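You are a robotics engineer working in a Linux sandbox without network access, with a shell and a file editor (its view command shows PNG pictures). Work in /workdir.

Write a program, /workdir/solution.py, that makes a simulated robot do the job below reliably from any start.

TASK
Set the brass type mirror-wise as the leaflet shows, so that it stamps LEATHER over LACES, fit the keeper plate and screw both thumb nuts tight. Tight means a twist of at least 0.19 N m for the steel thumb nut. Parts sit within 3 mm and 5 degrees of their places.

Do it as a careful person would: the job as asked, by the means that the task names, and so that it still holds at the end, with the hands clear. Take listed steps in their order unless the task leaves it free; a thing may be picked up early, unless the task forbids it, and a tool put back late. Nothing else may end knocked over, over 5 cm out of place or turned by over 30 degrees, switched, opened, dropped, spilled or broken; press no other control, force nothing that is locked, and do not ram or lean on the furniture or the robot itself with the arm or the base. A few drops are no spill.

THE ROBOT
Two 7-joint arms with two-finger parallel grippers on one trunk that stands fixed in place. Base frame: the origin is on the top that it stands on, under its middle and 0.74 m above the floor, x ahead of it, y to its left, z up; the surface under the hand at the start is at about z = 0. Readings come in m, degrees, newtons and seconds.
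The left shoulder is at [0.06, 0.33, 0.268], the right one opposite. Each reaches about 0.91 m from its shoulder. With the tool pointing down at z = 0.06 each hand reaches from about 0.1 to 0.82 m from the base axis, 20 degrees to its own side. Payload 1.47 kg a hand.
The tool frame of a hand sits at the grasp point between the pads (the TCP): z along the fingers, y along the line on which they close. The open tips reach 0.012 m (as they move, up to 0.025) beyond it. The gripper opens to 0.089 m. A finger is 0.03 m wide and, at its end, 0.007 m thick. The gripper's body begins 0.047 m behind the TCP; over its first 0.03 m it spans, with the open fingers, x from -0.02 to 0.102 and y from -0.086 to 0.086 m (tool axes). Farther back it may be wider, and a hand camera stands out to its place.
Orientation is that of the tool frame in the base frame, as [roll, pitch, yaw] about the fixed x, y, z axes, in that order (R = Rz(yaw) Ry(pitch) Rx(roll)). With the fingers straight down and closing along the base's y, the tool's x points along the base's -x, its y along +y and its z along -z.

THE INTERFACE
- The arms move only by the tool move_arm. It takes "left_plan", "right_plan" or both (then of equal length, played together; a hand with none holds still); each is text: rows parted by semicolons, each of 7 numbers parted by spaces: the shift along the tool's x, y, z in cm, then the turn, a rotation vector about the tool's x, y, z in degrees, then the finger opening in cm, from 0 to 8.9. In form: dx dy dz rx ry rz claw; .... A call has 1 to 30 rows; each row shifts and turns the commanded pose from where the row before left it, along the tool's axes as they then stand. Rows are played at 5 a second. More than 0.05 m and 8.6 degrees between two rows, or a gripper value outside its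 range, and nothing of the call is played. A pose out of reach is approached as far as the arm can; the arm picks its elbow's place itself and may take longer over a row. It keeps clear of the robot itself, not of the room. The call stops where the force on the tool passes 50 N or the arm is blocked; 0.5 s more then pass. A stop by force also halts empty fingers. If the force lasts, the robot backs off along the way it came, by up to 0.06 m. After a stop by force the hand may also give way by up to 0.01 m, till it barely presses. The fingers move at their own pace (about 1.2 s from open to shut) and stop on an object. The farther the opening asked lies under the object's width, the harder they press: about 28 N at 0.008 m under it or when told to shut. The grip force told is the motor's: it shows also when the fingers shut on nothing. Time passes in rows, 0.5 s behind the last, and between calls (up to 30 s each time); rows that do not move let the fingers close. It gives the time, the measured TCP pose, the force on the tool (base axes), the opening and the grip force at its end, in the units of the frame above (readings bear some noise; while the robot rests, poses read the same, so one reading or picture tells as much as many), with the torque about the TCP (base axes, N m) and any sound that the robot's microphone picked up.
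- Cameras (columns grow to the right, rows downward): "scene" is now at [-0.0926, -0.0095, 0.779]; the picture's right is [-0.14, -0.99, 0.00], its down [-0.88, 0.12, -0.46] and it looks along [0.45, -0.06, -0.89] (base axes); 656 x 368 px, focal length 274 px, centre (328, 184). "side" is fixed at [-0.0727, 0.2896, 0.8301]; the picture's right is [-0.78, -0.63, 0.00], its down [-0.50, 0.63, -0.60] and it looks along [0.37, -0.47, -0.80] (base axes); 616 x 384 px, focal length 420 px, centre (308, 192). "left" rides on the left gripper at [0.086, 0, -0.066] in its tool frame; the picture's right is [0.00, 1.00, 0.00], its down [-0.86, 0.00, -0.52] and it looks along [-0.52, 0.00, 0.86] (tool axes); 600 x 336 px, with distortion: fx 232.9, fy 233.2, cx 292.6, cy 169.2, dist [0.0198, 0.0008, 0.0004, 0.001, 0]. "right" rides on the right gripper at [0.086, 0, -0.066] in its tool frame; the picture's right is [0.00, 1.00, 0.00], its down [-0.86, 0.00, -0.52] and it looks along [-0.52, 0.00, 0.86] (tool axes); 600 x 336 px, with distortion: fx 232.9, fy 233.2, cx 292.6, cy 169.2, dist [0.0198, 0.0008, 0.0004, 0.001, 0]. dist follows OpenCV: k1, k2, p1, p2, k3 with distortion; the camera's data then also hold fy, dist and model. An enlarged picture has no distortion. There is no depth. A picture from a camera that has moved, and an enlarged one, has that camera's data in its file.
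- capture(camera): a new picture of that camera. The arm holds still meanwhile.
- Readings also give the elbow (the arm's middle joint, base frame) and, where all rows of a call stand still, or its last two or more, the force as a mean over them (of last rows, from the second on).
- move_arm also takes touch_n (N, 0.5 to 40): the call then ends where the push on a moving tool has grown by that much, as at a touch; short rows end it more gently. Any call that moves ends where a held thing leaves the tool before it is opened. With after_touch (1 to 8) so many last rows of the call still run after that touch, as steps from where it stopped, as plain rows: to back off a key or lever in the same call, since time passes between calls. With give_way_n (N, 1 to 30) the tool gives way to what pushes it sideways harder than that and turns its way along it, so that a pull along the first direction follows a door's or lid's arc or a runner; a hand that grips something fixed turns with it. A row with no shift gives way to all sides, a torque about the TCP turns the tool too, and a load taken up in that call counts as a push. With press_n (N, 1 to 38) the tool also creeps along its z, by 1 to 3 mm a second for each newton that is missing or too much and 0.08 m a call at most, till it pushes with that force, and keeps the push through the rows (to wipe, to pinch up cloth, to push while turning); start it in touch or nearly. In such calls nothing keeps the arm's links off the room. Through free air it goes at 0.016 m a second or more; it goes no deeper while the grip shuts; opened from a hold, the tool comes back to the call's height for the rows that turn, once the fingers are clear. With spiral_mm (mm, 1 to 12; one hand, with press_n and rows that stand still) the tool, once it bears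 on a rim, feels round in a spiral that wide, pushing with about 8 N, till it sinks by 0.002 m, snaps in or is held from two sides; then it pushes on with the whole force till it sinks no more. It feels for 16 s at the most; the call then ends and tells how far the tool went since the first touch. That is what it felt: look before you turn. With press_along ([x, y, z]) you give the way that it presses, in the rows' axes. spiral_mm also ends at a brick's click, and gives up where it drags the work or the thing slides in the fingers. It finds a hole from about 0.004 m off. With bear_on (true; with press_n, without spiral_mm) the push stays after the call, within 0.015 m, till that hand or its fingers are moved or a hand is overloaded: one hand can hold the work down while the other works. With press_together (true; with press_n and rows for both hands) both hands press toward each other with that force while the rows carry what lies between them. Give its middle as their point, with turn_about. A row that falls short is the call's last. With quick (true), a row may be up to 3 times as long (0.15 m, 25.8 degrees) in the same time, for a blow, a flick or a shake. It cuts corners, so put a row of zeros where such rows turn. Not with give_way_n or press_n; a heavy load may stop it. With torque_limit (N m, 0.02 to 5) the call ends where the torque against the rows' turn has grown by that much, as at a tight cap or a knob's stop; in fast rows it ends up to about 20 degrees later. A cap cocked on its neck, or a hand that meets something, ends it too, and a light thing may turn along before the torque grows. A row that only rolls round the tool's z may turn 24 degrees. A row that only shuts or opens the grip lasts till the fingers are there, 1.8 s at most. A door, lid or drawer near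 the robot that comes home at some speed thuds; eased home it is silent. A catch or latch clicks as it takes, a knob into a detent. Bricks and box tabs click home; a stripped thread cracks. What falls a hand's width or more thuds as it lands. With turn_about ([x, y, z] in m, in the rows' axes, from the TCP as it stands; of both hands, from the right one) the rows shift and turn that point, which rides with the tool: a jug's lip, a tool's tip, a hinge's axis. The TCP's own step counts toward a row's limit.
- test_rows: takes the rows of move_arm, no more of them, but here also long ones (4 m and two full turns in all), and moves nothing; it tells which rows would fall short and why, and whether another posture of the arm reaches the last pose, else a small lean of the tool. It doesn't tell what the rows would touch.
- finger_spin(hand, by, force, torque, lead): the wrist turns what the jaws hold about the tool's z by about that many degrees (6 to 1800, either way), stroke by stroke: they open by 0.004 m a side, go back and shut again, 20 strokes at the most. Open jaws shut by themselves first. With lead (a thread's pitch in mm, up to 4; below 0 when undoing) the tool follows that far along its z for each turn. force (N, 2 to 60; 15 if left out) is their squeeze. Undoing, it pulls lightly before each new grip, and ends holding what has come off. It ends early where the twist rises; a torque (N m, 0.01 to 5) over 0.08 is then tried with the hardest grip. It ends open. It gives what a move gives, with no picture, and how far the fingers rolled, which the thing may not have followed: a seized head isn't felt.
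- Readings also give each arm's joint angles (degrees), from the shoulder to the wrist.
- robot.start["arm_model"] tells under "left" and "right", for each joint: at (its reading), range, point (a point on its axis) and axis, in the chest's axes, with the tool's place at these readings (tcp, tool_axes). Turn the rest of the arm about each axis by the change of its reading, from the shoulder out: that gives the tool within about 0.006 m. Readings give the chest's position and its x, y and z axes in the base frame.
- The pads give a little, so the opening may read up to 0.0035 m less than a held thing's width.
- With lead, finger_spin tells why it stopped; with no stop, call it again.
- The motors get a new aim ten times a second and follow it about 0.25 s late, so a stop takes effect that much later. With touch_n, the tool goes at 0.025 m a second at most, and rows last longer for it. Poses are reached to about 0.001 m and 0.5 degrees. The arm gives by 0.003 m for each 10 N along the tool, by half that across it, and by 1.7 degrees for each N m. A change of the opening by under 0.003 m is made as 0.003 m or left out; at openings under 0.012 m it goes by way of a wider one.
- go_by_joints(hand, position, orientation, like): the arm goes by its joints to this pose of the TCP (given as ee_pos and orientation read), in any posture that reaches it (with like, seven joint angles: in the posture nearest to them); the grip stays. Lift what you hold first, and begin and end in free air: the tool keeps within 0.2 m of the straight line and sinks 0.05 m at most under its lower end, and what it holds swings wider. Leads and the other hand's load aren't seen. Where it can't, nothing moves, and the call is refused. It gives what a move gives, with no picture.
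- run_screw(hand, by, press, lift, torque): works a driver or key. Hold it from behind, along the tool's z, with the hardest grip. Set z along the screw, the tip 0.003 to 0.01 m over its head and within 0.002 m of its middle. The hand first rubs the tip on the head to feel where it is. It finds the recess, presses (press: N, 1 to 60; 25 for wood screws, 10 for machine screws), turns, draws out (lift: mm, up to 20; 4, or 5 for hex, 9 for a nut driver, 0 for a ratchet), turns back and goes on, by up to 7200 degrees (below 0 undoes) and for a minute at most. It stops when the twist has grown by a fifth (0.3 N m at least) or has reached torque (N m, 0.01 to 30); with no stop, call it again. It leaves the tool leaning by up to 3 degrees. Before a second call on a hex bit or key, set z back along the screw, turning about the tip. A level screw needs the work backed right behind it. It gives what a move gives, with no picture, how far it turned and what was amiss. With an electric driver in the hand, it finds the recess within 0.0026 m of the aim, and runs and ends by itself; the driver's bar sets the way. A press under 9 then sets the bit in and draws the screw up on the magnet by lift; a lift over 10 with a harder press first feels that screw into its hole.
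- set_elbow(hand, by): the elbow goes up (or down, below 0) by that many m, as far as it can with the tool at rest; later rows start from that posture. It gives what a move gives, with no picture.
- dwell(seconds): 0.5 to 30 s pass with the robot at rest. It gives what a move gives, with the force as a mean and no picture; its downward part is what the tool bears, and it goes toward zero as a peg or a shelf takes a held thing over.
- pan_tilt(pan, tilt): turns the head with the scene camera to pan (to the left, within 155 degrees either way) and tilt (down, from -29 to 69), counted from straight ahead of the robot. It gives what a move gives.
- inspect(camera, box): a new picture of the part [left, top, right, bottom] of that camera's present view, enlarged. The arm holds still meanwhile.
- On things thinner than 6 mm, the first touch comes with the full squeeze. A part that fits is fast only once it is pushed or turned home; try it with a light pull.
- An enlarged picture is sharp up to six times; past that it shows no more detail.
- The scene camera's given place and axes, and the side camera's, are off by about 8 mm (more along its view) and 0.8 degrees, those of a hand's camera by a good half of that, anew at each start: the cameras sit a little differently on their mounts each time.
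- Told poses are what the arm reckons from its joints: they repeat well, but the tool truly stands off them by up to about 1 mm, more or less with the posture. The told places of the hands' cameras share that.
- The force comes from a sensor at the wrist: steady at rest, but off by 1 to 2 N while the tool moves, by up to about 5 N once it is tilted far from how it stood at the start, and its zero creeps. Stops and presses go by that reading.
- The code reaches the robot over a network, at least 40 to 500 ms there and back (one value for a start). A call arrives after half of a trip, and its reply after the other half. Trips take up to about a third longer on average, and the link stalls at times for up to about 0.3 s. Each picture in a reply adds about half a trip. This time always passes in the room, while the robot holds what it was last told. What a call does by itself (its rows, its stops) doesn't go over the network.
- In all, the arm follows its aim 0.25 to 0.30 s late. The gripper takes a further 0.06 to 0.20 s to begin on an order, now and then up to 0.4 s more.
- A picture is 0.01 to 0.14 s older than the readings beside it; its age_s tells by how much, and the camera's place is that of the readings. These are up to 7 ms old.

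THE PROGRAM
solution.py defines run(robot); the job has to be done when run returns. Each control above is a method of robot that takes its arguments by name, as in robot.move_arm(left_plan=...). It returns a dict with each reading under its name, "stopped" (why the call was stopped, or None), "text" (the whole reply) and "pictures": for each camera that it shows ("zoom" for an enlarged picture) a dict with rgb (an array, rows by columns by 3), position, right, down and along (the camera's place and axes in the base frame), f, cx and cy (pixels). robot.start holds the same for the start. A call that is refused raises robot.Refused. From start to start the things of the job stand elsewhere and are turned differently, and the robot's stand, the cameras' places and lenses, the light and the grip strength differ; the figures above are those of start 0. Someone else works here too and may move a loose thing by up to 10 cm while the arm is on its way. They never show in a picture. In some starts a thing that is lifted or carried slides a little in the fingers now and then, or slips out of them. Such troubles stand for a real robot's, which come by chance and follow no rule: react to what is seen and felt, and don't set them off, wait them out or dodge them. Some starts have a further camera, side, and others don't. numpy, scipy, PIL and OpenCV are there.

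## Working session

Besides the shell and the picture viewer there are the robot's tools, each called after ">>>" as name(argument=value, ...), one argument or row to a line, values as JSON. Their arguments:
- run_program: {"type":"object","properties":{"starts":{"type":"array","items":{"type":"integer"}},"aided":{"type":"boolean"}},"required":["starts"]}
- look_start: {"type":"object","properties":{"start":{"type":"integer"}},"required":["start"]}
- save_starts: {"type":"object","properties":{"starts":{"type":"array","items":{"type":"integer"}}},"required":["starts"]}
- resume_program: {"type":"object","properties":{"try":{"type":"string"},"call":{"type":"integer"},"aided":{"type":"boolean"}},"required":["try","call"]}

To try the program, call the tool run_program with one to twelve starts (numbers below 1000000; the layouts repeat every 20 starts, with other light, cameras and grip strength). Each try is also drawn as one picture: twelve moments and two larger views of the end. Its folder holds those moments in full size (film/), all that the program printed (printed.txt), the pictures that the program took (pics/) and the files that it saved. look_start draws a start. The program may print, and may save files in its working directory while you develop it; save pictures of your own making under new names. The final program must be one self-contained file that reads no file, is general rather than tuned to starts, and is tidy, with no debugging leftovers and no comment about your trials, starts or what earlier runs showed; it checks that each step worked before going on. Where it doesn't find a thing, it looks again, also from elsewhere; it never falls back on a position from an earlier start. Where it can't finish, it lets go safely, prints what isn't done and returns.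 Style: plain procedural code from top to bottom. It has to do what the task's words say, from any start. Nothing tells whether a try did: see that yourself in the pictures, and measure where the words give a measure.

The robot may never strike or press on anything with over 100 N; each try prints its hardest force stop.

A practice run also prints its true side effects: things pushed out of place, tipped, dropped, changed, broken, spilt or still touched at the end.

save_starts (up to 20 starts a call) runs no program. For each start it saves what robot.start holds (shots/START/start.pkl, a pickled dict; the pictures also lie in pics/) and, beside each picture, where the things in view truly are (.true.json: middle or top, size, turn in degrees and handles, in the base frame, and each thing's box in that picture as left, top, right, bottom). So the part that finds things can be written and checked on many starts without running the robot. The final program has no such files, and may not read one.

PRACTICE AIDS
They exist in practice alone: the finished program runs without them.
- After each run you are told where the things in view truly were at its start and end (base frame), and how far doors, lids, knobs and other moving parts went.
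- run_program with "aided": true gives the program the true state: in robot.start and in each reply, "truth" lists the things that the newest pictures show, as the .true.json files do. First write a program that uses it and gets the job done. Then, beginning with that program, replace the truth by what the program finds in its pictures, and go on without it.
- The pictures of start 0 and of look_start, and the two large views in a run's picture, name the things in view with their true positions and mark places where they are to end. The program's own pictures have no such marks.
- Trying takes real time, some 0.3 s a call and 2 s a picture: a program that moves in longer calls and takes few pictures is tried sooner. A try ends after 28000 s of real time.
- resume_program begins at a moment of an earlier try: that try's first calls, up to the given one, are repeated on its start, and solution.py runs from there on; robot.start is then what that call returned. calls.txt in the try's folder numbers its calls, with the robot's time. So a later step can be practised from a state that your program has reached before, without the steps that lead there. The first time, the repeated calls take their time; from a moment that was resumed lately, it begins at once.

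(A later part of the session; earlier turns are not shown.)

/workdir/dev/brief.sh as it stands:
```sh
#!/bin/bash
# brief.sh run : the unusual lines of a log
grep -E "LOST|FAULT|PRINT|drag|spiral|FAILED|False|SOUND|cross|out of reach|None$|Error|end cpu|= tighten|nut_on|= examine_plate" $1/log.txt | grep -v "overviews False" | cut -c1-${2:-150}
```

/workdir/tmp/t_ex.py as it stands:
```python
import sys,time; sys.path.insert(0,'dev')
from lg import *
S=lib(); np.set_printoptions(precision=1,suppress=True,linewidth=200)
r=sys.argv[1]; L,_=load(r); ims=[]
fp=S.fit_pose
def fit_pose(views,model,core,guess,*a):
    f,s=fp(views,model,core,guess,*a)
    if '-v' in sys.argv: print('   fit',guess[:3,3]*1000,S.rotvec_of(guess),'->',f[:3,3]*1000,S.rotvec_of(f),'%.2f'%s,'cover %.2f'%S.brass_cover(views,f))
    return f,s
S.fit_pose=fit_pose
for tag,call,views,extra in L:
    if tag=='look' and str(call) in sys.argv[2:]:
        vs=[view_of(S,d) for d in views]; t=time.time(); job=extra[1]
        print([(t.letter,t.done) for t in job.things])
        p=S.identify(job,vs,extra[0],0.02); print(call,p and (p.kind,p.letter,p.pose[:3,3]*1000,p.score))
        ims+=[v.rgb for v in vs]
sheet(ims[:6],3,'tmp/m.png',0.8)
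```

>>> run_program(
  starts=[228,234,237,220,221,222,223,227,229,230,235,236],
)

```text
start 228: the program ran to its end; ended at 1772 s after 901 calls; force stops 0; side effects: none; picture: runs/026_start228/film.png
truly, at the start (base frame, m): type holder middle [0.389, 0.015, 0.029], turned -90.0 degrees; letter l block middle [0.494, -0.111, 0.026], turned -127.0 degrees; letter e block middle [0.508, 0.131, 0.012], turned -78.0 degrees; letter a block middle [0.349, -0.182, 0.026], turned -73.0 degrees; letter t block middle [0.3, 0.176, 0.026], turned -164.0 degrees; letter h block middle [0.426, -0.156, 0.026], turned -47.0 degrees; letter e block middle [0.39, 0.23, 0.026], turned -90.0 degrees; letter r block middle [0.464, -0.159, 0.026], turned 18.0 degrees; letter l block middle [0.347, 0.259, 0.026], turned -50.0 degrees; letter a block middle [0.39, -0.2, 0.026], turned -90.0 degrees; letter c block middle [0.409, 0.151, 0.026], turned 88.0 degrees; letter e block middle [0.454, -0.275, 0.026], turned -45.0 degrees; letter s block middle [0.512, 0.093, 0.012], turned 80.0 degrees; blue keeper plate middle [0.25, 0.015, 0.024], turned -90.0 degrees; steel thumb nut middle [0.302, 0.277, 0.019], turned 88.0 degrees; steel thumb nut middle [0.305, -0.227, 0.019], turned 17.0 degrees
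truly, at the end (base frame, m): type holder middle [0.388, 0.015, 0.029], turned -90.0 degrees; letter l block middle [0.366, -0.033, 0.034], turned -90.0 degrees; letter e block middle [0.367, -0.017, 0.034], turned -90.0 degrees; letter a block middle [0.366, -0.001, 0.034], turned -90.0 degrees; letter t block middle [0.367, 0.015, 0.034], turned -90.0 degrees; letter h block middle [0.367, 0.031, 0.034], turned -90.0 degrees; letter e block middle [0.367, 0.047, 0.034], turned -90.0 degrees; letter r block middle [0.367, 0.064, 0.034], turned -90.0 degrees; letter l block middle [0.332, -0.017, 0.034], turned -90.0 degrees; letter a block middle [0.332, -0.001, 0.034], turned -90.0 degrees; letter c block middle [0.332, 0.015, 0.034], turned -90.0 degrees; letter e block middle [0.332, 0.031, 0.034], turned -90.0 degrees; letter s block middle [0.333, 0.048, 0.034], turned -90.0 degrees; blue keeper plate middle [0.35, 0.016, 0.032], turned -90.0 degrees; steel thumb nut middle [0.35, 0.103, 0.039], turned 56.0 degrees; steel thumb nut middle [0.349, -0.073, 0.039], turned -49.0 degrees
The type is set, the keeper plate is on and both thumb nuts are tight.

start 234: the program ran to its end; ended at 2135 s after 1247 calls; force stops 0; side effects: none; picture: runs/026_start234/film.png
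truly, at the start (base frame, m): type holder middle [0.339, 0.065, 0.029], turned -90.0 degrees; letter l block middle [0.476, -0.012, 0.011], turned -110.0 degrees; letter e block middle [0.394, 0.223, 0.026], turned -113.0 degrees; letter a block middle [0.285, -0.185, 0.026], turned 56.0 degrees; letter t block middle [0.246, 0.236, 0.026], turned -30.0 degrees; letter h block middle [0.404, -0.071, 0.026], turned 77.0 degrees; letter e block middle [0.458, 0.142, 0.012], turned 15.0 degrees; letter r block middle [0.476, -0.113, 0.011], turned 102.0 degrees; letter l block middle [0.25, 0.392, 0.008], turned -88.0 degrees; letter a block middle [0.357, -0.081, 0.026], turned -141.0 degrees; letter c block middle [0.467, 0.264, 0.008], turned -37.0 degrees; letter e block middle [0.221, -0.081, 0.026], turned -24.0 degrees; letter s block middle [0.444, 0.192, 0.026], turned -6.0 degrees; blue keeper plate middle [0.2, 0.065, 0.024], turned -90.0 degrees; steel thumb nut middle [0.242, 0.284, 0.019], turned -179.0 degrees; steel thumb nut middle [0.331, -0.193, 0.019], turned -131.0 degrees
truly, at the end (base frame, m): type holder middle [0.339, 0.065, 0.029], turned -90.0 degrees; letter l block middle [0.317, 0.016, 0.034], turned -90.0 degrees; letter e block middle [0.283, 0.08, 0.034], turned -91.0 degrees; letter a block middle [0.283, 0.048, 0.034], turned -90.0 degrees; letter t block middle [0.317, 0.064, 0.034], turned -90.0 degrees; letter h block middle [0.317, 0.08, 0.034], turned -90.0 degrees; letter e block middle [0.317, 0.096, 0.034], turned -91.0 degrees; letter r block middle [0.317, 0.113, 0.034], turned -90.0 degrees; letter l block middle [0.283, 0.032, 0.034], turned -90.0 degrees; letter a block middle [0.317, 0.048, 0.034], turned -90.0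 degrees; letter c block middle [0.283, 0.064, 0.034], turned -90.0 degrees; letter e block middle [0.317, 0.032, 0.034], turned -90.0 degrees; letter s block middle [0.283, 0.097, 0.034], turned -90.0 degrees; blue keeper plate middle [0.3, 0.065, 0.032], turned -90.0 degrees; steel thumb nut middle [0.3, 0.153, 0.039], turned 129.0 degrees; steel thumb nut middle [0.3, -0.023, 0.039], turned 175.0 degrees
The type is set, the keeper plate is on and both thumb nuts are tight.

start 237: the program ran to its end; ended at 2118 s after 1250 calls; force stops 0; side effects: none; picture: runs/026_start237/film.png
truly, at the start (base frame, m): type holder middle [0.339, 0.051, 0.029], turned -89.0 degrees; letter l block middle [0.331, -0.081, 0.026], turned 49.0 degrees; letter e block middle [0.425, 0.264, 0.026], turned 57.0 degrees; letter a block middle [0.289, -0.221, 0.026], turned 4.0 degrees; letter t block middle [0.279, 0.314, 0.026], turned -92.0 degrees; letter h block middle [0.463, -0.139, 0.008], turned -4.0 degrees; letter e block middle [0.375, 0.265, 0.026], turned -96.0 degrees; letter r block middle [0.402, -0.117, 0.026], turned 128.0 degrees; letter l block middle [0.221, 0.242, 0.026], turned -107.0 degrees; letter a block middle [0.473, 0.048, 0.008], turned 38.0 degrees; letter c block middle [0.472, 0.093, 0.011], turned 103.0 degrees; letter e block middle [0.139, -0.128, 0.008], turned 0.0 degrees; letter s block middle [0.32, 0.23, 0.026], turned -132.0 degrees; blue keeper plate middle [0.2, 0.049, 0.024], turned -89.0 degrees; steel thumb nut middle [0.227, 0.322, 0.019], turned -94.0 degrees; steel thumb nut middle [0.381, -0.238, 0.019], turned -136.0 degrees
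truly, at the end (base frame, m): type holder middle [0.337, 0.05, 0.029], turned -89.0 degrees; letter l block middle [0.316, 0.001, 0.034], turned -89.0 degrees; letter e block middle [0.281, 0.065, 0.034], turned -90.0 degrees; letter a block middle [0.316, 0.033, 0.034], turned -89.0 degrees; letter t block middle [0.316, 0.049, 0.034], turned -89.0 degrees; letter h block middle [0.315, 0.065, 0.034], turned -89.0 degrees; letter e block middle [0.316, 0.017, 0.034], turned -89.0 degrees; letter r block middle [0.315, 0.098, 0.034], turned -90.0 degrees; letter l block middle [0.282, 0.017, 0.034], turned -89.0 degrees; letter a block middle [0.282, 0.033, 0.034], turned -90.0 degrees; letter c block middle [0.281, 0.049, 0.034], turned -90.0 degrees; letter e block middle [0.315, 0.081, 0.034], turned -90.0 degrees; letter s block middle [0.281, 0.082, 0.034], turned -90.0 degrees; blue keeper plate middle [0.298, 0.05, 0.032], turned -89.0 degrees; steel thumb nut middle [0.297, 0.138, 0.039], turned -162.0 degrees; steel thumb nut middle [0.299, -0.038, 0.039], turned -142.0 degrees
The type is set, the keeper plate is on and both thumb nuts are tight.

start 220: the program ran to its end; ended at 1649 s after 968 calls; force stops 0; side effects: none; picture: runs/026_start220/film.png
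truly, at the start (base frame, m): type holder middle [0.339, -0.035, 0.029], turned -90.0 degrees; letter l block middle [0.475, -0.017, 0.011], turned -85.0 degrees; letter e block middle [0.354, 0.164, 0.026], turned 150.0 degrees; letter a block middle [0.263, -0.234, 0.026], turned 61.0 degrees; letter t block middle [0.214, 0.131, 0.026], turned -136.0 degrees; letter h block middle [0.456, -0.093, 0.012], turned -15.0 degrees; letter e block middle [0.459, 0.088, 0.012], turned -25.0 degrees; letter r block middle [0.357, -0.196, 0.026], turned 64.0 degrees; letter l block middle [0.215, 0.247, 0.026], turned 60.0 degrees; letter a block middle [0.328, -0.241, 0.026], turned -13.0 degrees; letter c block middle [0.46, 0.151, 0.012], turned 28.0 degrees; letter e block middle [0.304, -0.286, 0.026], turned -170.0 degrees; letter s block middle [0.443, 0.046, 0.026], turned 72.0 degrees; blue keeper plate middle [0.2, -0.035, 0.024], turned -90.0 degrees; steel thumb nut middle [0.266, 0.224, 0.019], turned -47.0 degrees; steel thumb nut middle [0.361, -0.305, 0.019], turned -8.0 degrees
truly, at the end (base frame, m): type holder middle [0.339, -0.035, 0.029], turned -89.0 degrees; letter l block middle [0.283, -0.068, 0.034], turned -89.0 degrees; letter e block middle [0.317, -0.004, 0.034], turned -90.0 degrees; letter a block middle [0.317, -0.052, 0.034], turned -90.0 degrees; letter t block middle [0.317, -0.036, 0.034], turned -90.0 degrees; letter h block middle [0.317, -0.02, 0.034], turned -90.0 degrees; letter e block middle [0.317, -0.068, 0.034], turned -89.0 degrees; letter r block middle [0.317, 0.013, 0.034], turned -89.0 degrees; letter l block middle [0.317, -0.084, 0.034], turned -89.0 degrees; letter a block middle [0.283, -0.052, 0.034], turned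 -89.0 degrees; letter c block middle [0.283, -0.036, 0.034], turned -89.0 degrees; letter e block middle [0.283, -0.02, 0.034], turned -89.0 degrees; letter s block middle [0.283, -0.004, 0.034], turned -89.0 degrees; blue keeper plate middle [0.3, -0.036, 0.032], turned -90.0 degrees; steel thumb nut middle [0.299, 0.052, 0.039], turned -27.0 degrees; steel thumb nut middle [0.301, -0.124, 0.039], turned -3.0 degrees
The type is set, the keeper plate is on and both thumb nuts are tight.

start 221: the program ran to its end; ended at 2113 s after 1264 calls; force stops 0; side effects: none; picture: runs/026_start221/film.png
truly, at the start (base frame, m): type holder middle [0.339, 0.065, 0.029], turned -90.0 degrees; letter l block middle [0.363, -0.134, 0.026], turned 82.0 degrees; letter e block middle [0.441, 0.21, 0.026], turned 95.0 degrees; letter a block middle [0.22, -0.064, 0.026], turned 179.0 degrees; letter t block middle [0.285, 0.329, 0.026], turned -145.0 degrees; letter h block middle [0.488, 0.027, 0.012], turned -89.0 degrees; letter e block middle [0.468, 0.108, 0.008], turned -51.0 degrees; letter r block middle [0.462, -0.105, 0.012], turned 40.0 degrees; letter l block middle [0.277, 0.232, 0.026], turned -170.0 degrees; letter a block middle [0.477, -0.062, 0.011], turned 85.0 degrees; letter c block middle [0.395, -0.096, 0.026], turned -59.0 degrees; letter e block middle [0.361, -0.22, 0.026], turned 58.0 degrees; letter s block middle [0.442, 0.245, 0.026], turned 70.0 degrees; blue keeper plate middle [0.2, 0.065, 0.024], turned -90.0 degrees; steel thumb nut middle [0.204, 0.289, 0.019], turned -149.0 degrees; steel thumb nut middle [0.452, -0.159, 0.013], turned 116.0 degrees
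truly, at the end (base frame, m): type holder middle [0.339, 0.081, 0.029], turned -90.0 degrees; letter l block middle [0.316, 0.033, 0.034], turned -90.0 degrees; letter e block middle [0.316, 0.049, 0.034], turned -90.0 degrees; letter a block middle [0.316, 0.065, 0.034], turned -90.0 degrees; letter t block middle [0.316, 0.081, 0.034], turned -90.0 degrees; letter h block middle [0.317, 0.097, 0.034], turned -90.0 degrees; letter e block middle [0.317, 0.113, 0.034], turned -90.0 degrees; letter r block middle [0.317, 0.129, 0.034], turned -89.0 degrees; letter l block middle [0.282, 0.049, 0.034], turned -90.0 degrees; letter a block middle [0.282, 0.065, 0.034], turned -90.0 degrees; letter c block middle [0.282, 0.081, 0.034], turned -90.0 degrees; letter e block middle [0.283, 0.097, 0.034], turned -90.0 degrees; letter s block middle [0.283, 0.114, 0.034], turned -90.0 degrees; blue keeper plate middle [0.299, 0.082, 0.032], turned -90.0 degrees; steel thumb nut middle [0.3, 0.169, 0.039], turned 178.0 degrees; steel thumb nut middle [0.299, -0.007, 0.039], turned 79.0 degrees
The type is set, the keeper plate is on and both thumb nuts are tight.

start 222: the program ran to its end; ended at 1886 s after 1109 calls; force stops 0; side effects: none; picture: runs/026_start222/film.png
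truly, at the start (base frame, m): type holder middle [0.339, -0.035, 0.029], turned -90.0 degrees; letter l block middle [0.471, -0.206, 0.008], turned 95.0 degrees; letter e block middle [0.46, 0.036, 0.012], turned -55.0 degrees; letter a block middle [0.298, -0.244, 0.026], turned -117.0 degrees; letter t block middle [0.294, 0.132, 0.026], turned -173.0 degrees; letter h block middle [0.335, -0.181, 0.026], turned -166.0 degrees; letter e block middle [0.46, 0.165, 0.012], turned -34.0 degrees; letter r block middle [0.463, -0.143, 0.012], turned -93.0 degrees; letter l block middle [0.289, 0.213, 0.026], turned 135.0 degrees; letter a block middle [0.34, -0.25, 0.026], turned -90.0 degrees; letter c block middle [0.457, -0.103, 0.012], turned 173.0 degrees; letter e block middle [0.244, -0.361, 0.008], turned 57.0 degrees; letter s block middle [0.481, -0.028, 0.011], turned 86.0 degrees; blue keeper plate middle [0.2, -0.035, 0.024], turned -90.0 degrees; steel thumb nut middle [0.238, 0.173, 0.019], turned 24.0 degrees; steel thumb nut middle [0.283, -0.201, 0.019], turned 13.0 degrees
truly, at the end (base frame, m): type holder middle [0.339, -0.034, 0.029], turned -90.0 degrees; letter l block middle [0.283, -0.067, 0.034], turned -90.0 degrees; letter e block middle [0.317, -0.067, 0.034], turned -90.0 degrees; letter a block middle [0.317, -0.051, 0.034], turned -90.0 degrees; letter t block middle [0.317, -0.035, 0.034], turned -90.0 degrees; letter h block middle [0.317, -0.019, 0.034], turned -90.0 degrees; letter e block middle [0.317, -0.003, 0.034], turned -90.0 degrees; letter r block middle [0.317, 0.014, 0.034], turned -90.0 degrees; letter l block middle [0.318, -0.083, 0.034], turned -90.0 degrees; letter a block middle [0.283, -0.051, 0.034],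 turned -90.0 degrees; letter c block middle [0.283, -0.035, 0.034], turned -90.0 degrees; letter e block middle [0.283, -0.019, 0.034], turned -90.0 degrees; letter s block middle [0.283, -0.002, 0.034], turned -90.0 degrees; blue keeper plate middle [0.3, -0.035, 0.032], turned -90.0 degrees; steel thumb nut middle [0.3, 0.054, 0.039], turned -41.0 degrees; steel thumb nut middle [0.3, -0.122, 0.039], turned 33.0 degrees
The type is set, the keeper plate is on and both thumb nuts are tight.

start 223: the program ran to its end; ended at 1854 s after 1101 calls; force stops 0; side effects: none; picture: runs/026_start223/film.png
truly, at the start (base frame, m): type holder middle [0.389, 0.015, 0.029], turned -90.0 degrees; letter l block middle [0.514, 0.062, 0.012], turned -164.0 degrees; letter e block middle [0.526, 0.164, 0.011], turned -108.0 degrees; letter a block middle [0.406, -0.234, 0.026], turned -90.0 degrees; letter t block middle [0.292, 0.171, 0.026], turned -113.0 degrees; letter h block middle [0.52, -0.017, 0.008], turned 131.0 degrees; letter e block middle [0.39, 0.23, 0.026], turned -90.0 degrees; letter r block middle [0.49, -0.073, 0.026], turned -173.0 degrees; letter l block middle [0.325, 0.328, 0.012], turned -117.0 degrees; letter a block middle [0.363, -0.165, 0.026], turned 14.0 degrees; letter c block middle [0.512, 0.207, 0.012], turned 57.0 degrees; letter e block middle [0.45, -0.245, 0.026], turned 107.0 degrees; letter s block middle [0.409, 0.149, 0.026], turned 163.0 degrees; blue keeper plate middle [0.25, 0.015, 0.024], turned -90.0 degrees; steel thumb nut middle [0.372, 0.323, 0.012], turned -58.0 degrees; steel thumb nut middle [0.313, -0.153, 0.019], turned 128.0 degrees
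truly, at the end (base frame, m): type holder middle [0.389, 0.015, 0.029], turned -90.0 degrees; letter l block middle [0.367, -0.033, 0.034], turned -90.0 degrees; letter e block middle [0.333, 0.031, 0.034], turned -90.0 degrees; letter a block middle [0.333, -0.001, 0.034], turned -90.0 degrees; letter t block middle [0.367, 0.015, 0.034], turned -90.0 degrees; letter h block middle [0.367, 0.031, 0.034], turned -90.0 degrees; letter e block middle [0.367, -0.017, 0.034], turned -90.0 degrees; letter r block middle [0.367, 0.063, 0.034], turned -90.0 degrees; letter l block middle [0.333, -0.017, 0.034], turned -90.0 degrees; letter a block middle [0.367, -0.001, 0.034], turned -90.0 degrees; letter c block middle [0.333, 0.015, 0.034], turned -90.0 degrees; letter e block middle [0.367, 0.047, 0.034], turned -90.0 degrees; letter s block middle [0.333, 0.047, 0.034], turned -90.0 degrees; blue keeper plate middle [0.35, 0.016, 0.032], turned -90.0 degrees; steel thumb nut middle [0.351, 0.103, 0.039], turned -84.0 degrees; steel thumb nut middle [0.35, -0.073, 0.039], turned 38.0 degrees
The type is set, the keeper plate is on and both thumb nuts are tight.

start 227: the program ran to its end; ended at 2255 s after 1425 calls; force stops 0; side effects: none; picture: runs/026_start227/film.png
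truly, at the start (base frame, m): type holder middle [0.339, 0.065, 0.029], turned -90.0 degrees; letter l block middle [0.476, -0.134, 0.011], turned 64.0 degrees; letter e block middle [0.44, 0.166, 0.026], turned -170.0 degrees; letter a block middle [0.387, -0.219, 0.026], turned -113.0 degrees; letter t block middle [0.246, 0.231, 0.026], turned 180.0 degrees; letter h block middle [0.467, 0.051, 0.011], turned -90.0 degrees; letter e block middle [0.383, 0.242, 0.026], turned 65.0 degrees; letter r block middle [0.478, -0.089, 0.008], turned 157.0 degrees; letter l block middle [0.21, 0.278, 0.026], turned 120.0 degrees; letter a block middle [0.398, -0.138, 0.026], turned 89.0 degrees; letter c block middle [0.318, 0.197, 0.026], turned 149.0 degrees; letter e block middle [0.172, -0.103, 0.026], turned -116.0 degrees; letter s block middle [0.47, 0.264, 0.008], turned 145.0 degrees; blue keeper plate middle [0.2, 0.065, 0.024], turned -90.0 degrees; steel thumb nut middle [0.266, 0.39, 0.005], turned 21.0 degrees; steel thumb nut middle [0.294, -0.189, 0.019], turned -9.0 degrees
truly, at the end (base frame, m): type holder middle [0.338, 0.066, 0.029], turned -90.0 degrees; letter l block middle [0.281, 0.033, 0.034], turned -90.0 degrees; letter e block middle [0.316, 0.033, 0.034], turned -90.0 degrees; letter a block middle [0.282, 0.049, 0.034], turned -90.0 degrees; letter t block middle [0.316, 0.065, 0.034], turned -90.0 degrees; letter h block middle [0.316, 0.081, 0.034], turned -90.0 degrees; letter e block middle [0.316, 0.097, 0.034], turned -90.0 degrees; letter r block middle [0.316, 0.114, 0.034], turned -90.0 degrees; letter l block middle [0.315, 0.017, 0.034], turned -90.0 degrees; letter a block middle [0.316, 0.049, 0.034], turned -90.0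 degrees; letter c block middle [0.282, 0.065, 0.034], turned -90.0 degrees; letter e block middle [0.282, 0.081, 0.034], turned -90.0 degrees; letter s block middle [0.282, 0.098, 0.034], turned -90.0 degrees; blue keeper plate middle [0.298, 0.066, 0.032], turned -90.0 degrees; steel thumb nut middle [0.299, 0.154, 0.039], turned -80.0 degrees; steel thumb nut middle [0.298, -0.022, 0.039], turned -31.0 degrees
The type is set, the keeper plate is on and both thumb nuts are tight.

start 229: the program ran to its end; ended at 2439 s after 1337 calls; force stops 0; side effects: none; picture: runs/026_start229/film.png
truly, at the start (base frame, m): type holder middle [0.389, 0.015, 0.029], turned -90.0 degrees; letter l block middle [0.485, -0.161, 0.026], turned -19.0 degrees; letter e block middle [0.508, 0.195, 0.012], turned 32.0 degrees; letter a block middle [0.33, -0.157, 0.026], turned -76.0 degrees; letter t block middle [0.355, 0.343, 0.008], turned 131.0 degrees; letter h block middle [0.392, -0.143, 0.026], turned 140.0 degrees; letter e block middle [0.449, 0.215, 0.026], turned -50.0 degrees; letter r block middle [0.45, -0.2, 0.026], turned -90.0 degrees; letter l block middle [0.275, 0.22, 0.026], turned 79.0 degrees; letter a block middle [0.474, -0.116, 0.026], turned 34.0 degrees; letter c block middle [0.361, 0.16, 0.026], turned 86.0 degrees; letter e block middle [0.385, -0.271, 0.026], turned -170.0 degrees; letter s block middle [0.398, 0.201, 0.026], turned 9.0 degrees; blue keeper plate middle [0.25, 0.015, 0.024], turned -90.0 degrees; steel thumb nut middle [0.267, 0.27, 0.019], turned 31.0 degrees; steel thumb nut middle [0.317, -0.312, 0.005], turned -67.0 degrees
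truly, at the end (base frame, m): type holder middle [0.389, 0.016, 0.029], turned -90.0 degrees; letter l block middle [0.334, -0.017, 0.034], turned -90.0 degrees; letter e block middle [0.367, 0.047, 0.034], turned -90.0 degrees; letter a block middle [0.368, -0.001, 0.034], turned -90.0 degrees; letter t block middle [0.367, 0.015, 0.034], turned -90.0 degrees; letter h block middle [0.367, 0.031, 0.034], turned -90.0 degrees; letter e block middle [0.368, -0.017, 0.034], turned -90.0 degrees; letter r block middle [0.367, 0.063, 0.034], turned -90.0 degrees; letter l block middle [0.368, -0.033, 0.034], turned -90.0 degrees; letter a block middle [0.333, -0.001, 0.034], turned -90.0 degrees; letter c block middle [0.333, 0.015, 0.034], turned -90.0 degrees; letter e block middle [0.333, 0.031, 0.034], turned -90.0 degrees; letter s block middle [0.333, 0.047, 0.034], turned -89.0 degrees; blue keeper plate middle [0.351, 0.015, 0.032], turned -90.0 degrees; steel thumb nut middle [0.35, 0.104, 0.039], turned 64.0 degrees; steel thumb nut middle [0.351, -0.072, 0.039], turned -93.0 degrees
The type is set, the keeper plate is on and both thumb nuts are tight.

start 230: the program ran to its end; ended at 6145 s after 4058 calls; force stops 0; side effects: none; picture: runs/026_start230/film.png
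truly, at the start (base frame, m): type holder middle [0.386, -0.028, 0.029], turned -89.0 degrees; letter l block middle [0.389, -0.188, 0.026], turned -89.0 degrees; letter e block middle [0.515, 0.102, 0.011], turned 94.0 degrees; letter a block middle [0.448, -0.323, 0.026], turned 41.0 degrees; letter t block middle [0.36, 0.158, 0.026], turned 58.0 degrees; letter h block middle [0.386, 0.104, 0.026], turned -36.0 degrees; letter e block middle [0.516, 0.163, 0.008], turned -12.0 degrees; letter r block middle [0.491, -0.145, 0.026], turned -68.0 degrees; letter l block middle [0.258, 0.211, 0.026], turned -80.0 degrees; letter a block middle [0.516, -0.079, 0.008], turned -157.0 degrees; letter c block middle [0.511, -0.029, 0.008], turned 162.0 degrees; letter e block middle [0.292, -0.203, 0.026], turned 155.0 degrees; letter s block middle [0.406, 0.18, 0.026], turned 65.0 degrees; blue keeper plate middle [0.247, -0.029, 0.024], turned -89.0 degrees; steel thumb nut middle [0.267, 0.173, 0.019], turned -10.0 degrees; steel thumb nut middle [0.368, -0.296, 0.019], turned -114.0 degrees
truly, at the end (base frame, m): type holder middle [0.387, -0.029, 0.029], turned -90.0 degrees; letter l block middle [0.365, -0.078, 0.034], turned -90.0 degrees; letter e block middle [0.365, 0.002, 0.034], turned -90.0 degrees; letter a block middle [0.364, -0.046, 0.034], turned -90.0 degrees; letter t block middle [0.365, -0.03, 0.034], turned -90.0 degrees; letter h block middle [0.365, -0.014, 0.034], turned -90.0 degrees; letter e block middle [0.457, 0.224, 0.026], turned -75.0 degrees; letter r block middle [0.364, 0.019, 0.034], turned -89.0 degrees; letter l block middle [0.265, -0.019, 0.025], turned 2.0 degrees; letter a block middle [0.445, -0.235, 0.026], turned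 -105.0 degrees; letter c block middle [0.382, 0.119, 0.026], turned 120.0 degrees; letter e block middle [0.365, -0.062, 0.034], turned -90.0 degrees; letter s block middle [0.406, 0.18, 0.026], turned 65.0 degrees; blue keeper plate middle [0.247, -0.03, 0.024], turned -89.0 degrees; steel thumb nut middle [0.267, 0.173, 0.019], turned -10.0 degrees; steel thumb nut middle [0.368, -0.296, 0.019], turned -114.0 degrees
Stopped, as no block with the letter L is to be found. Not done: setting the type, fitting the keeper plate, tightening the right thumb nut, tightening the left thumb nut.

start 235: the program ran to its end; ended at 1614 s after 943 calls; force stops 0; side effects: none; picture: runs/026_start235/film.png
truly, at the start (base frame, m): type holder middle [0.389, -0.071, 0.029], turned -91.0 degrees; letter l block middle [0.481, -0.28, 0.026], turned -144.0 degrees; letter e block middle [0.537, -0.162, 0.012], turned -159.0 degrees; letter a block middle [0.358, -0.31, 0.026], turned -10.0 degrees; letter t block middle [0.269, 0.087, 0.026], turned 177.0 degrees; letter h block middle [0.53, -0.048, 0.011], turned 115.0 degrees; letter e block middle [0.451, 0.119, 0.026], turned -20.0 degrees; letter r block middle [0.426, -0.201, 0.026], turned 87.0 degrees; letter l block middle [0.271, 0.164, 0.026], turned 127.0 degrees; letter a block middle [0.464, -0.216, 0.026], turned -4.0 degrees; letter c block middle [0.409, 0.086, 0.026], turned -110.0 degrees; letter e block middle [0.448, -0.327, 0.026], turned -5.0 degrees; letter s block middle [0.497, 0.133, 0.026], turned 72.0 degrees; blue keeper plate middle [0.25, -0.07, 0.024], turned -91.0 degrees; steel thumb nut middle [0.344, 0.136, 0.019], turned 128.0 degrees; steel thumb nut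 middle [0.218, -0.241, 0.019], turned -117.0 degrees
truly, at the end (base frame, m): type holder middle [0.39, -0.072, 0.029], turned -91.0 degrees; letter l block middle [0.367, -0.12, 0.034], turned -91.0 degrees; letter e block middle [0.334, -0.056, 0.034], turned -91.0 degrees; letter a block middle [0.333, -0.088, 0.034], turned -91.0 degrees; letter t block middle [0.367, -0.072, 0.034], turned -91.0 degrees; letter h block middle [0.368, -0.056, 0.034], turned -91.0 degrees; letter e block middle [0.367, -0.104, 0.034], turned -91.0 degrees; letter r block middle [0.368, -0.024, 0.034], turned -91.0 degrees; letter l block middle [0.333, -0.104, 0.034], turned -91.0 degrees; letter a block middle [0.367, -0.088, 0.034], turned -91.0 degrees; letter c block middle [0.333, -0.072, 0.034], turned -91.0 degrees; letter e block middle [0.368, -0.04, 0.034], turned -91.0 degrees; letter s block middle [0.334, -0.039, 0.034], turned -91.0 degrees; blue keeper plate middle [0.35, -0.072, 0.032], turned -91.0 degrees; steel thumb nut middle [0.352, 0.016, 0.039], turned 131.0 degrees; steel thumb nut middle [0.349, -0.16, 0.039], turned -103.0 degrees
The type is set, the keeper plate is on and both thumb nuts are tight.

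start 236: the program ran to its end; ended at 2290 s after 1411 calls; force stops 0; side effects: none; picture: runs/026_start236/film.png
truly, at the start (base frame, m): type holder middle [0.389, -0.035, 0.029], turned -90.0 degrees; letter l block middle [0.517, -0.068, 0.008], turned -31.0 degrees; letter e block middle [0.525, 0.062, 0.011], turned -97.0 degrees; letter a block middle [0.329, -0.281, 0.026], turned -179.0 degrees; letter t block middle [0.329, 0.244, 0.026], turned 180.0 degrees; letter h block middle [0.524, 0.079, 0.011], turned 88.0 degrees; letter e block middle [0.509, -0.027, 0.012], turned 162.0 degrees; letter r block middle [0.436, -0.255, 0.026], turned -31.0 degrees; letter l block middle [0.329, 0.159, 0.026], turned -52.0 degrees; letter a block middle [0.515, -0.135, 0.012], turned 168.0 degrees; letter c block middle [0.401, 0.122, 0.026], turned -74.0 degrees; letter e block middle [0.394, -0.326, 0.026], turned -10.0 degrees; letter s block middle [0.453, 0.099, 0.026], turned 67.0 degrees; blue keeper plate middle [0.25, -0.035, 0.024], turned -90.0 degrees; steel thumb nut middle [0.275, 0.173, 0.019], turned -9.0 degrees; steel thumb nut middle [0.34, -0.192, 0.019], turned 45.0 degrees
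truly, at the end (base frame, m): type holder middle [0.389, -0.034, 0.029], turned -90.0 degrees; letter l block middle [0.333, -0.067, 0.034], turned -90.0 degrees; letter e block middle [0.367, -0.003, 0.034], turned -90.0 degrees; letter a block middle [0.367, -0.051, 0.034], turned -90.0 degrees; letter t block middle [0.367, -0.035, 0.034], turned -90.0 degrees; letter h block middle [0.367, -0.019, 0.034], turned -90.0 degrees; letter e block middle [0.367, -0.067, 0.034], turned -90.0 degrees; letter r block middle [0.367, 0.013, 0.034], turned -90.0 degrees; letter l block middle [0.367, -0.083, 0.034], turned -90.0 degrees; letter a block middle [0.333, -0.051, 0.034], turned -90.0 degrees; letter c block middle [0.333, -0.035, 0.034], turned -90.0 degrees; letter e block middle [0.333, -0.019, 0.034], turned -90.0 degrees; letter s block middle [0.333, -0.003, 0.034], turned -90.0 degrees; blue keeper plate middle [0.35, -0.035, 0.032], turned -90.0 degrees; steel thumb nut middle [0.349, 0.053, 0.039], turned 1.0 degrees; steel thumb nut middle [0.35, -0.123, 0.039], turned -36.0 degrees
The type is set, the keeper plate is on and both thumb nuts are tight.
```

```bash
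cd /workdir; grep -h "end cpu" runs/026*/log.txt; echo; dev/brief.sh runs/026_start230 140 | grep -v "spiral\|nut_on_stud nut\|= tighten tight\|sits False . None" | head -30; echo; grep -n "track_holder" runs/026_start221/log.txt | cut -c1-120;  dev/brief.sh runs/026_start221 140 | grep -v "nut_on_stud nut\|= tighten tight\|sits False . None"
```

```text
1648.7 c968 end cpu 93 elbow -0.37 peak MB 167
2113.0 c1264end cpu 130 elbow -0.48 peak MB 167
1885.7 c1109end cpu 119 elbow -0.38 peak MB 167
1854.4 c1101end cpu 115 elbow -0.43 peak MB 165
2254.9 c1425end cpu 188 elbow -0.48 peak MB 169
1772.0 c901 end cpu 86 elbow -0.42 peak MB 167
2438.9 c1337end cpu 180 elbow -0.42 peak MB 174
6145.0 c4058end cpu 2656 elbow -0.42 peak MB 223
2134.7 c1247end cpu 138 elbow -0.48 peak MB 171
1613.9 c943 end cpu 92 elbow -0.38 peak MB 166
2289.9 c1411end cpu 214 elbow -0.39 peak MB 170
2117.6 c1250end cpu 136 elbow -0.49 peak MB 170

 109.8 c90  = examine_plate plate None [246.1 -29.5  23. ] tilt1 yaw0.6 s0.95
 347.7 c292     = examine [ 290.9 -202.8] -> None
 347.7 c292   = pick False w88.0
 619.4 c507     = pick False w26.8
 971.9 c768   = cross stopped (right hand): the held thing left the tool; the commanded pose is now the measured one
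 971.9 c768   LOST block [306.5  31.1  92.2]
 971.9 c768   = insert FAILED
 979.3 c777   = examine [306.5  31.1] -> None
1011.0 c800   = examine [ 347.8 -104.3] -> None
1049.5 c809   = examine [347.2 -29.3] -> None
1089.7 c818   = examine [346.6  45.7] -> None
1128.0 c827   = examine [ 246.8 -104.4] -> None
1140.0 c836   = examine [246.  -29.4] -> None
1183.8 c855   = examine [245.2  45.6] -> None
1206.4 c874   = examine [ 545.3 -224.3] -> None
1216.9 c883   = examine [ 493.6 -326.7] -> None
1237.3 c899   = examine [570.4   6.9] -> None
1250.5 c910   = examine [575.1 -14. ] -> None
1279.3 c934   = examine [484.4 270.3] -> None
1305.1 c956   = examine [ 220.6 -139.8] -> None
1329.8 c973   = examine [ 216.  -322.9] -> None
1344.9 c983   = examine [ 486.  -320.7] -> None
1363.5 c995   = examine [494.4 138.3] -> None
1379.1 c1005  = examine [214.4 263.7] -> None
1404.3 c1023  = examine [481.4 264.2] -> None
1416.6 c1029  = examine [ 120.1 -328.1] -> None
1436.5 c1047  = examine [ 222.  -324.3] -> None
1436.5 c1047  = examine [  96.4 -373.3] -> None
1436.5 c1047  = examine [  95.7 -283.3] -> None
1457.6 c1061  = examine [ 492.  -323.7] -> None

43: 460.6 c353 = track_holder [0. 0. 0.] [0. 0. 0.]
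135: 925.9 c669     = track_holder [ 2.3 17.5  0. ] [-0.  -0.   0.8]
173:1081.4 c781 = track_holder [ 2.3 17.5  0. ] [-0.  -0.   0.8]
186:1139.5 c827     = track_holder [ 2.3 17.5  0. ] [-0.  -0.   0.8]
206:1209.8 c884 = track_holder [ 2.3 17.5  0. ] [-0.  -0.   0.8]
248:1388.3 c1016  = track_holder [ 2.3 17.5  0. ] [-0.  -0.   0.8]
272:1459.7 c1062= track_holder [ 2.3 17.5  0. ] [-0.  -0.   0.8]
274:1465.9 c1068  = track_holder [ 2.3 17.5  0. ] [-0.  -0.   0.8]
315:1790.1 c1164= track_holder [ 0.1 17.   0. ] [-0.  -0.  -0.5]
 113.3 c90  = examine_plate plate None [200.4  65.   23.3] tilt2 yaw0.2 s0.93
 336.8 c263     = examine [277.7 231.9] -> None
 336.8 c263   = pick False w88.1
 446.2 c339     move right {'press_n': 6, 'spiral_mm': 3} err [-1.9 -0.5 -8.3] F [0.3 0.  0.4] w18.0 stopped in row 3 (right hand): it sank 
 893.2 c643   = insert FAILED
1068.3 c770     move left {'press_n': 6, 'spiral_mm': 3} err [-1.7  1.2 -8.8] F [-0.6 -0.1  1.2] w18.0 stopped in row 3 (left hand): it sank
1106.3 c800   = insert FAILED
1194.1 c870     move left {'press_n': 6, 'spiral_mm': 3} err [-1.3  1.7 -8.3] F [-0.7  0.1  0.4] w18.0 stopped in row 3 (left hand): it sank
1440.0 c1046    move left {'press_n': 6, 'spiral_mm': 3} err [ -1.4   3.1 -11.6] F [-0.4 -0.4  0.7] w60.0 stopped in row 3 (left hand): it s
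1450.9 c1056= examine_plate plate None [301.4  81.8  32. ] tilt0 yaw0.4 s0.94
1565.6 c1131    move left {'press_n': 6, 'spiral_mm': 3} err [-2.9 -0.2 -2.1] F [-5.8 -0.2  3. ] w23.2 stopped in row 3 (left hand): it sank
2104.5 c1259PRINT The type is set, the keeper plate is on and both thumb nuts are tight.
2113.0 c1264end cpu 130 elbow -0.48 peak MB 167
```

View /workdir/runs/026_start230/film.png

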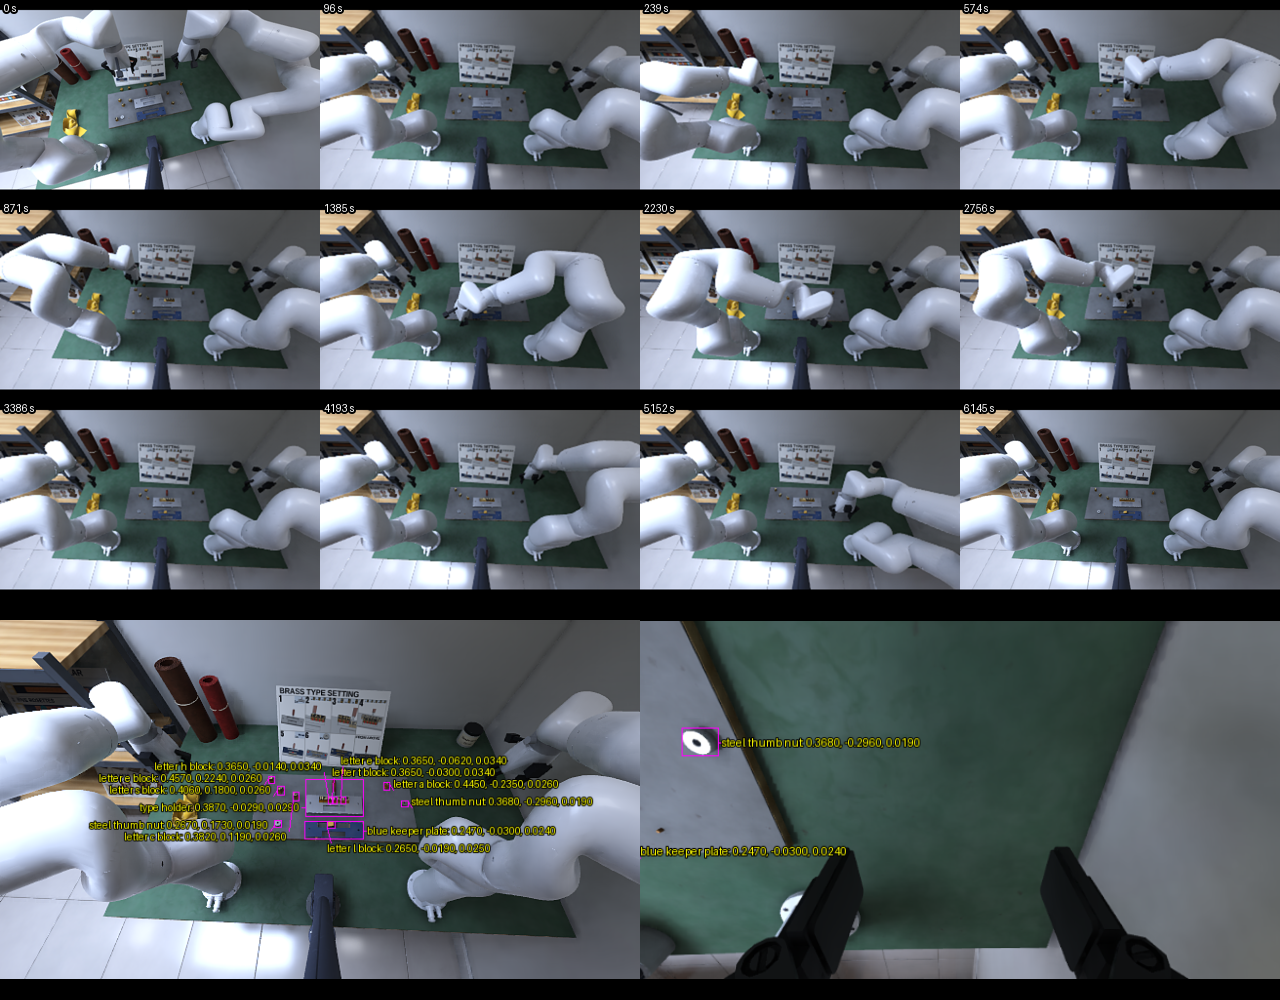

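```bash
cd /workdir && python3 tmp/t_ex.py runs/026_start230 836; awk '$1>850 && $1<975' runs/026_start230/log.txt | cut -c1-150 | tail -12; echo; awk '$1>860 && $1<930' runs/026_start221/log.txt | cut -c1-150;  awk '$1>1070 && $1<1140' runs/026_start221/log.txt | cut -c1-150
```

```text
[(None, False), (None, False), (None, False), (None, False), ('S', False), ('L', True), ('E', True), ('A', True), ('T', True), ('H', True), ('A', False), ('C', False), ('E', True), ('R', True)]
836 None
 926.2 c732   = sight_holder [ 0.2 -0.   0. ] [ 0.  0. -0.] sup 1.00 
 930.6 c734     move left {'touch_n': 3} err [ 0.5  5.1 -0.4] F [-0.2  0.6 -1.4] w17.9 TOUCH
 936.7 c738     move left {'touch_n': 8} err [ 0.6 -0.   2.2] F [1.6 1.1 4. ] w17.9 
 940.0 c742   sits True R R like 0.95 sup 1.00 [-0.7 -0.4  0. ] [ 0.  -0.1  0.3]
 940.0 c742 work_on letter 1 of LACES
 940.0 c742   pick block L [258.1 209.8  26.2] tilt0 yaw-80.0 s1.16 | right w18 open27 tilt0 cost1.0 held [ 0.   0.  23.1]
 967.3 c764       move right {'touch_n': 10} err [ 0.5  0.2 -0.1] F [-0.3  0.1 -0.7] w17.9 
 968.5 c765   = pick True w17.9
 971.9 c768   = cross stopped (right hand): the held thing left the tool; the commanded pose is now the measured one
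 971.9 c768   LOST block [306.5  31.1  92.2]
 971.9 c768   = insert FAILED
 971.9 c768   put_down right

 876.2 c627       move left {'touch_n': 10} err [-0.4  0.3 -0. ] F [ 0.2 -0.2 -0.5] w18.0 
 877.5 c628   = pick True w18.0
 883.1 c633   in hand True shift [-1.4 -0.7 -0. ] rot [ 0.  -0.6  0. ] sup 0.87 
 883.1 c634   = sight_holder [ 2.3  0.  -0. ] [0.  0.  0.3] sup 0.74 
 885.0 c635     move left {'touch_n': 5} err [-1.3  0.1 14. ] F [ 0.8 -0.6  1. ] w18.0 TOUCH
 890.2 c640   in hand True shift [-0. -0. -0.] rot [ 0.  -0.1  0.1] sup 0.87 
 890.2 c641   = sight_holder [ 2.4  0.  -0. ] [0.  0.  0.4] sup 0.93 
 892.1 c642     move left {'touch_n': 5} err [-1.9 -0.3 14.1] F [ 0.5 -0.1  1. ] w18.0 TOUCH
 893.2 c643   = insert FAILED
 893.2 c643   put_down left
 897.9 c648     in hand True shift [-0. -0.  0.] rot [ 0.  -0.1  0. ] sup 0.88 
 902.8 c650       move left {'touch_n': 4} err [-0.3  0.2  3.8] F [ 0.5 -0.5  0.4] w18.0 TOUCH
 916.8 c662     = examine [335.6 215. ] -> block H [334.8 213.9  26.2] tilt0 yaw-90.0 s1.14
 916.8 c662   review_type 
 925.9 c669     = track_holder [ 2.3 17.5  0. ] [-0.  -0.   0.8]
1071.9 c774   sits True R R like 0.98 sup 1.00 [-1.1 -0.2 -0. ] [ 0. -0.  0.]
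1081.4 c781 = track_holder [ 2.3 17.5  0. ] [-0.  -0.   0.8]
1081.4 c781 work_on letter 1 of LACES
1081.4 c781   pick block L [193.2 247.4  26.2] tilt0 yaw-168.9 s1.12 | left w18 open27 tilt20 cost7.3 held [ 4.   0.  26.1]
1099.0 c793       move left {'touch_n': 10} err [-0.3 -0.5 -1.2] F [ 0.  -0.3 -0.5] w18.0 
1100.2 c794   = pick True w18.0
1106.3 c799   in hand True shift [-0.1 -0.7 -0. ] rot [ 0.   0.5 -0. ] sup 0.76 
1106.3 c800   = sight_holder [ 0.1 -0.   0. ] [-0. -0.  0.] sup 0.98 
1106.3 c800   = insert FAILED
1106.3 c800   put_down left
1112.3 c805     in hand True shift [ 0.1 -0.  -0. ] rot [ 0.   0.2 -0. ] sup 0.76 
1117.2 c807       move left {'touch_n': 4} err [-0.6 -0.6  4. ] F [-0.2  0.1  0.4] w18.0 TOUCH
1129.7 c819     = examine [290.9 -85. ] -> block L [291.1 -86.8  26.2] tilt0 yaw-135.1 s1.16
1129.7 c819   review_type 
1139.5 c827     = track_holder [ 2.3 17.5  0. ] [-0.  -0.   0.8]
```

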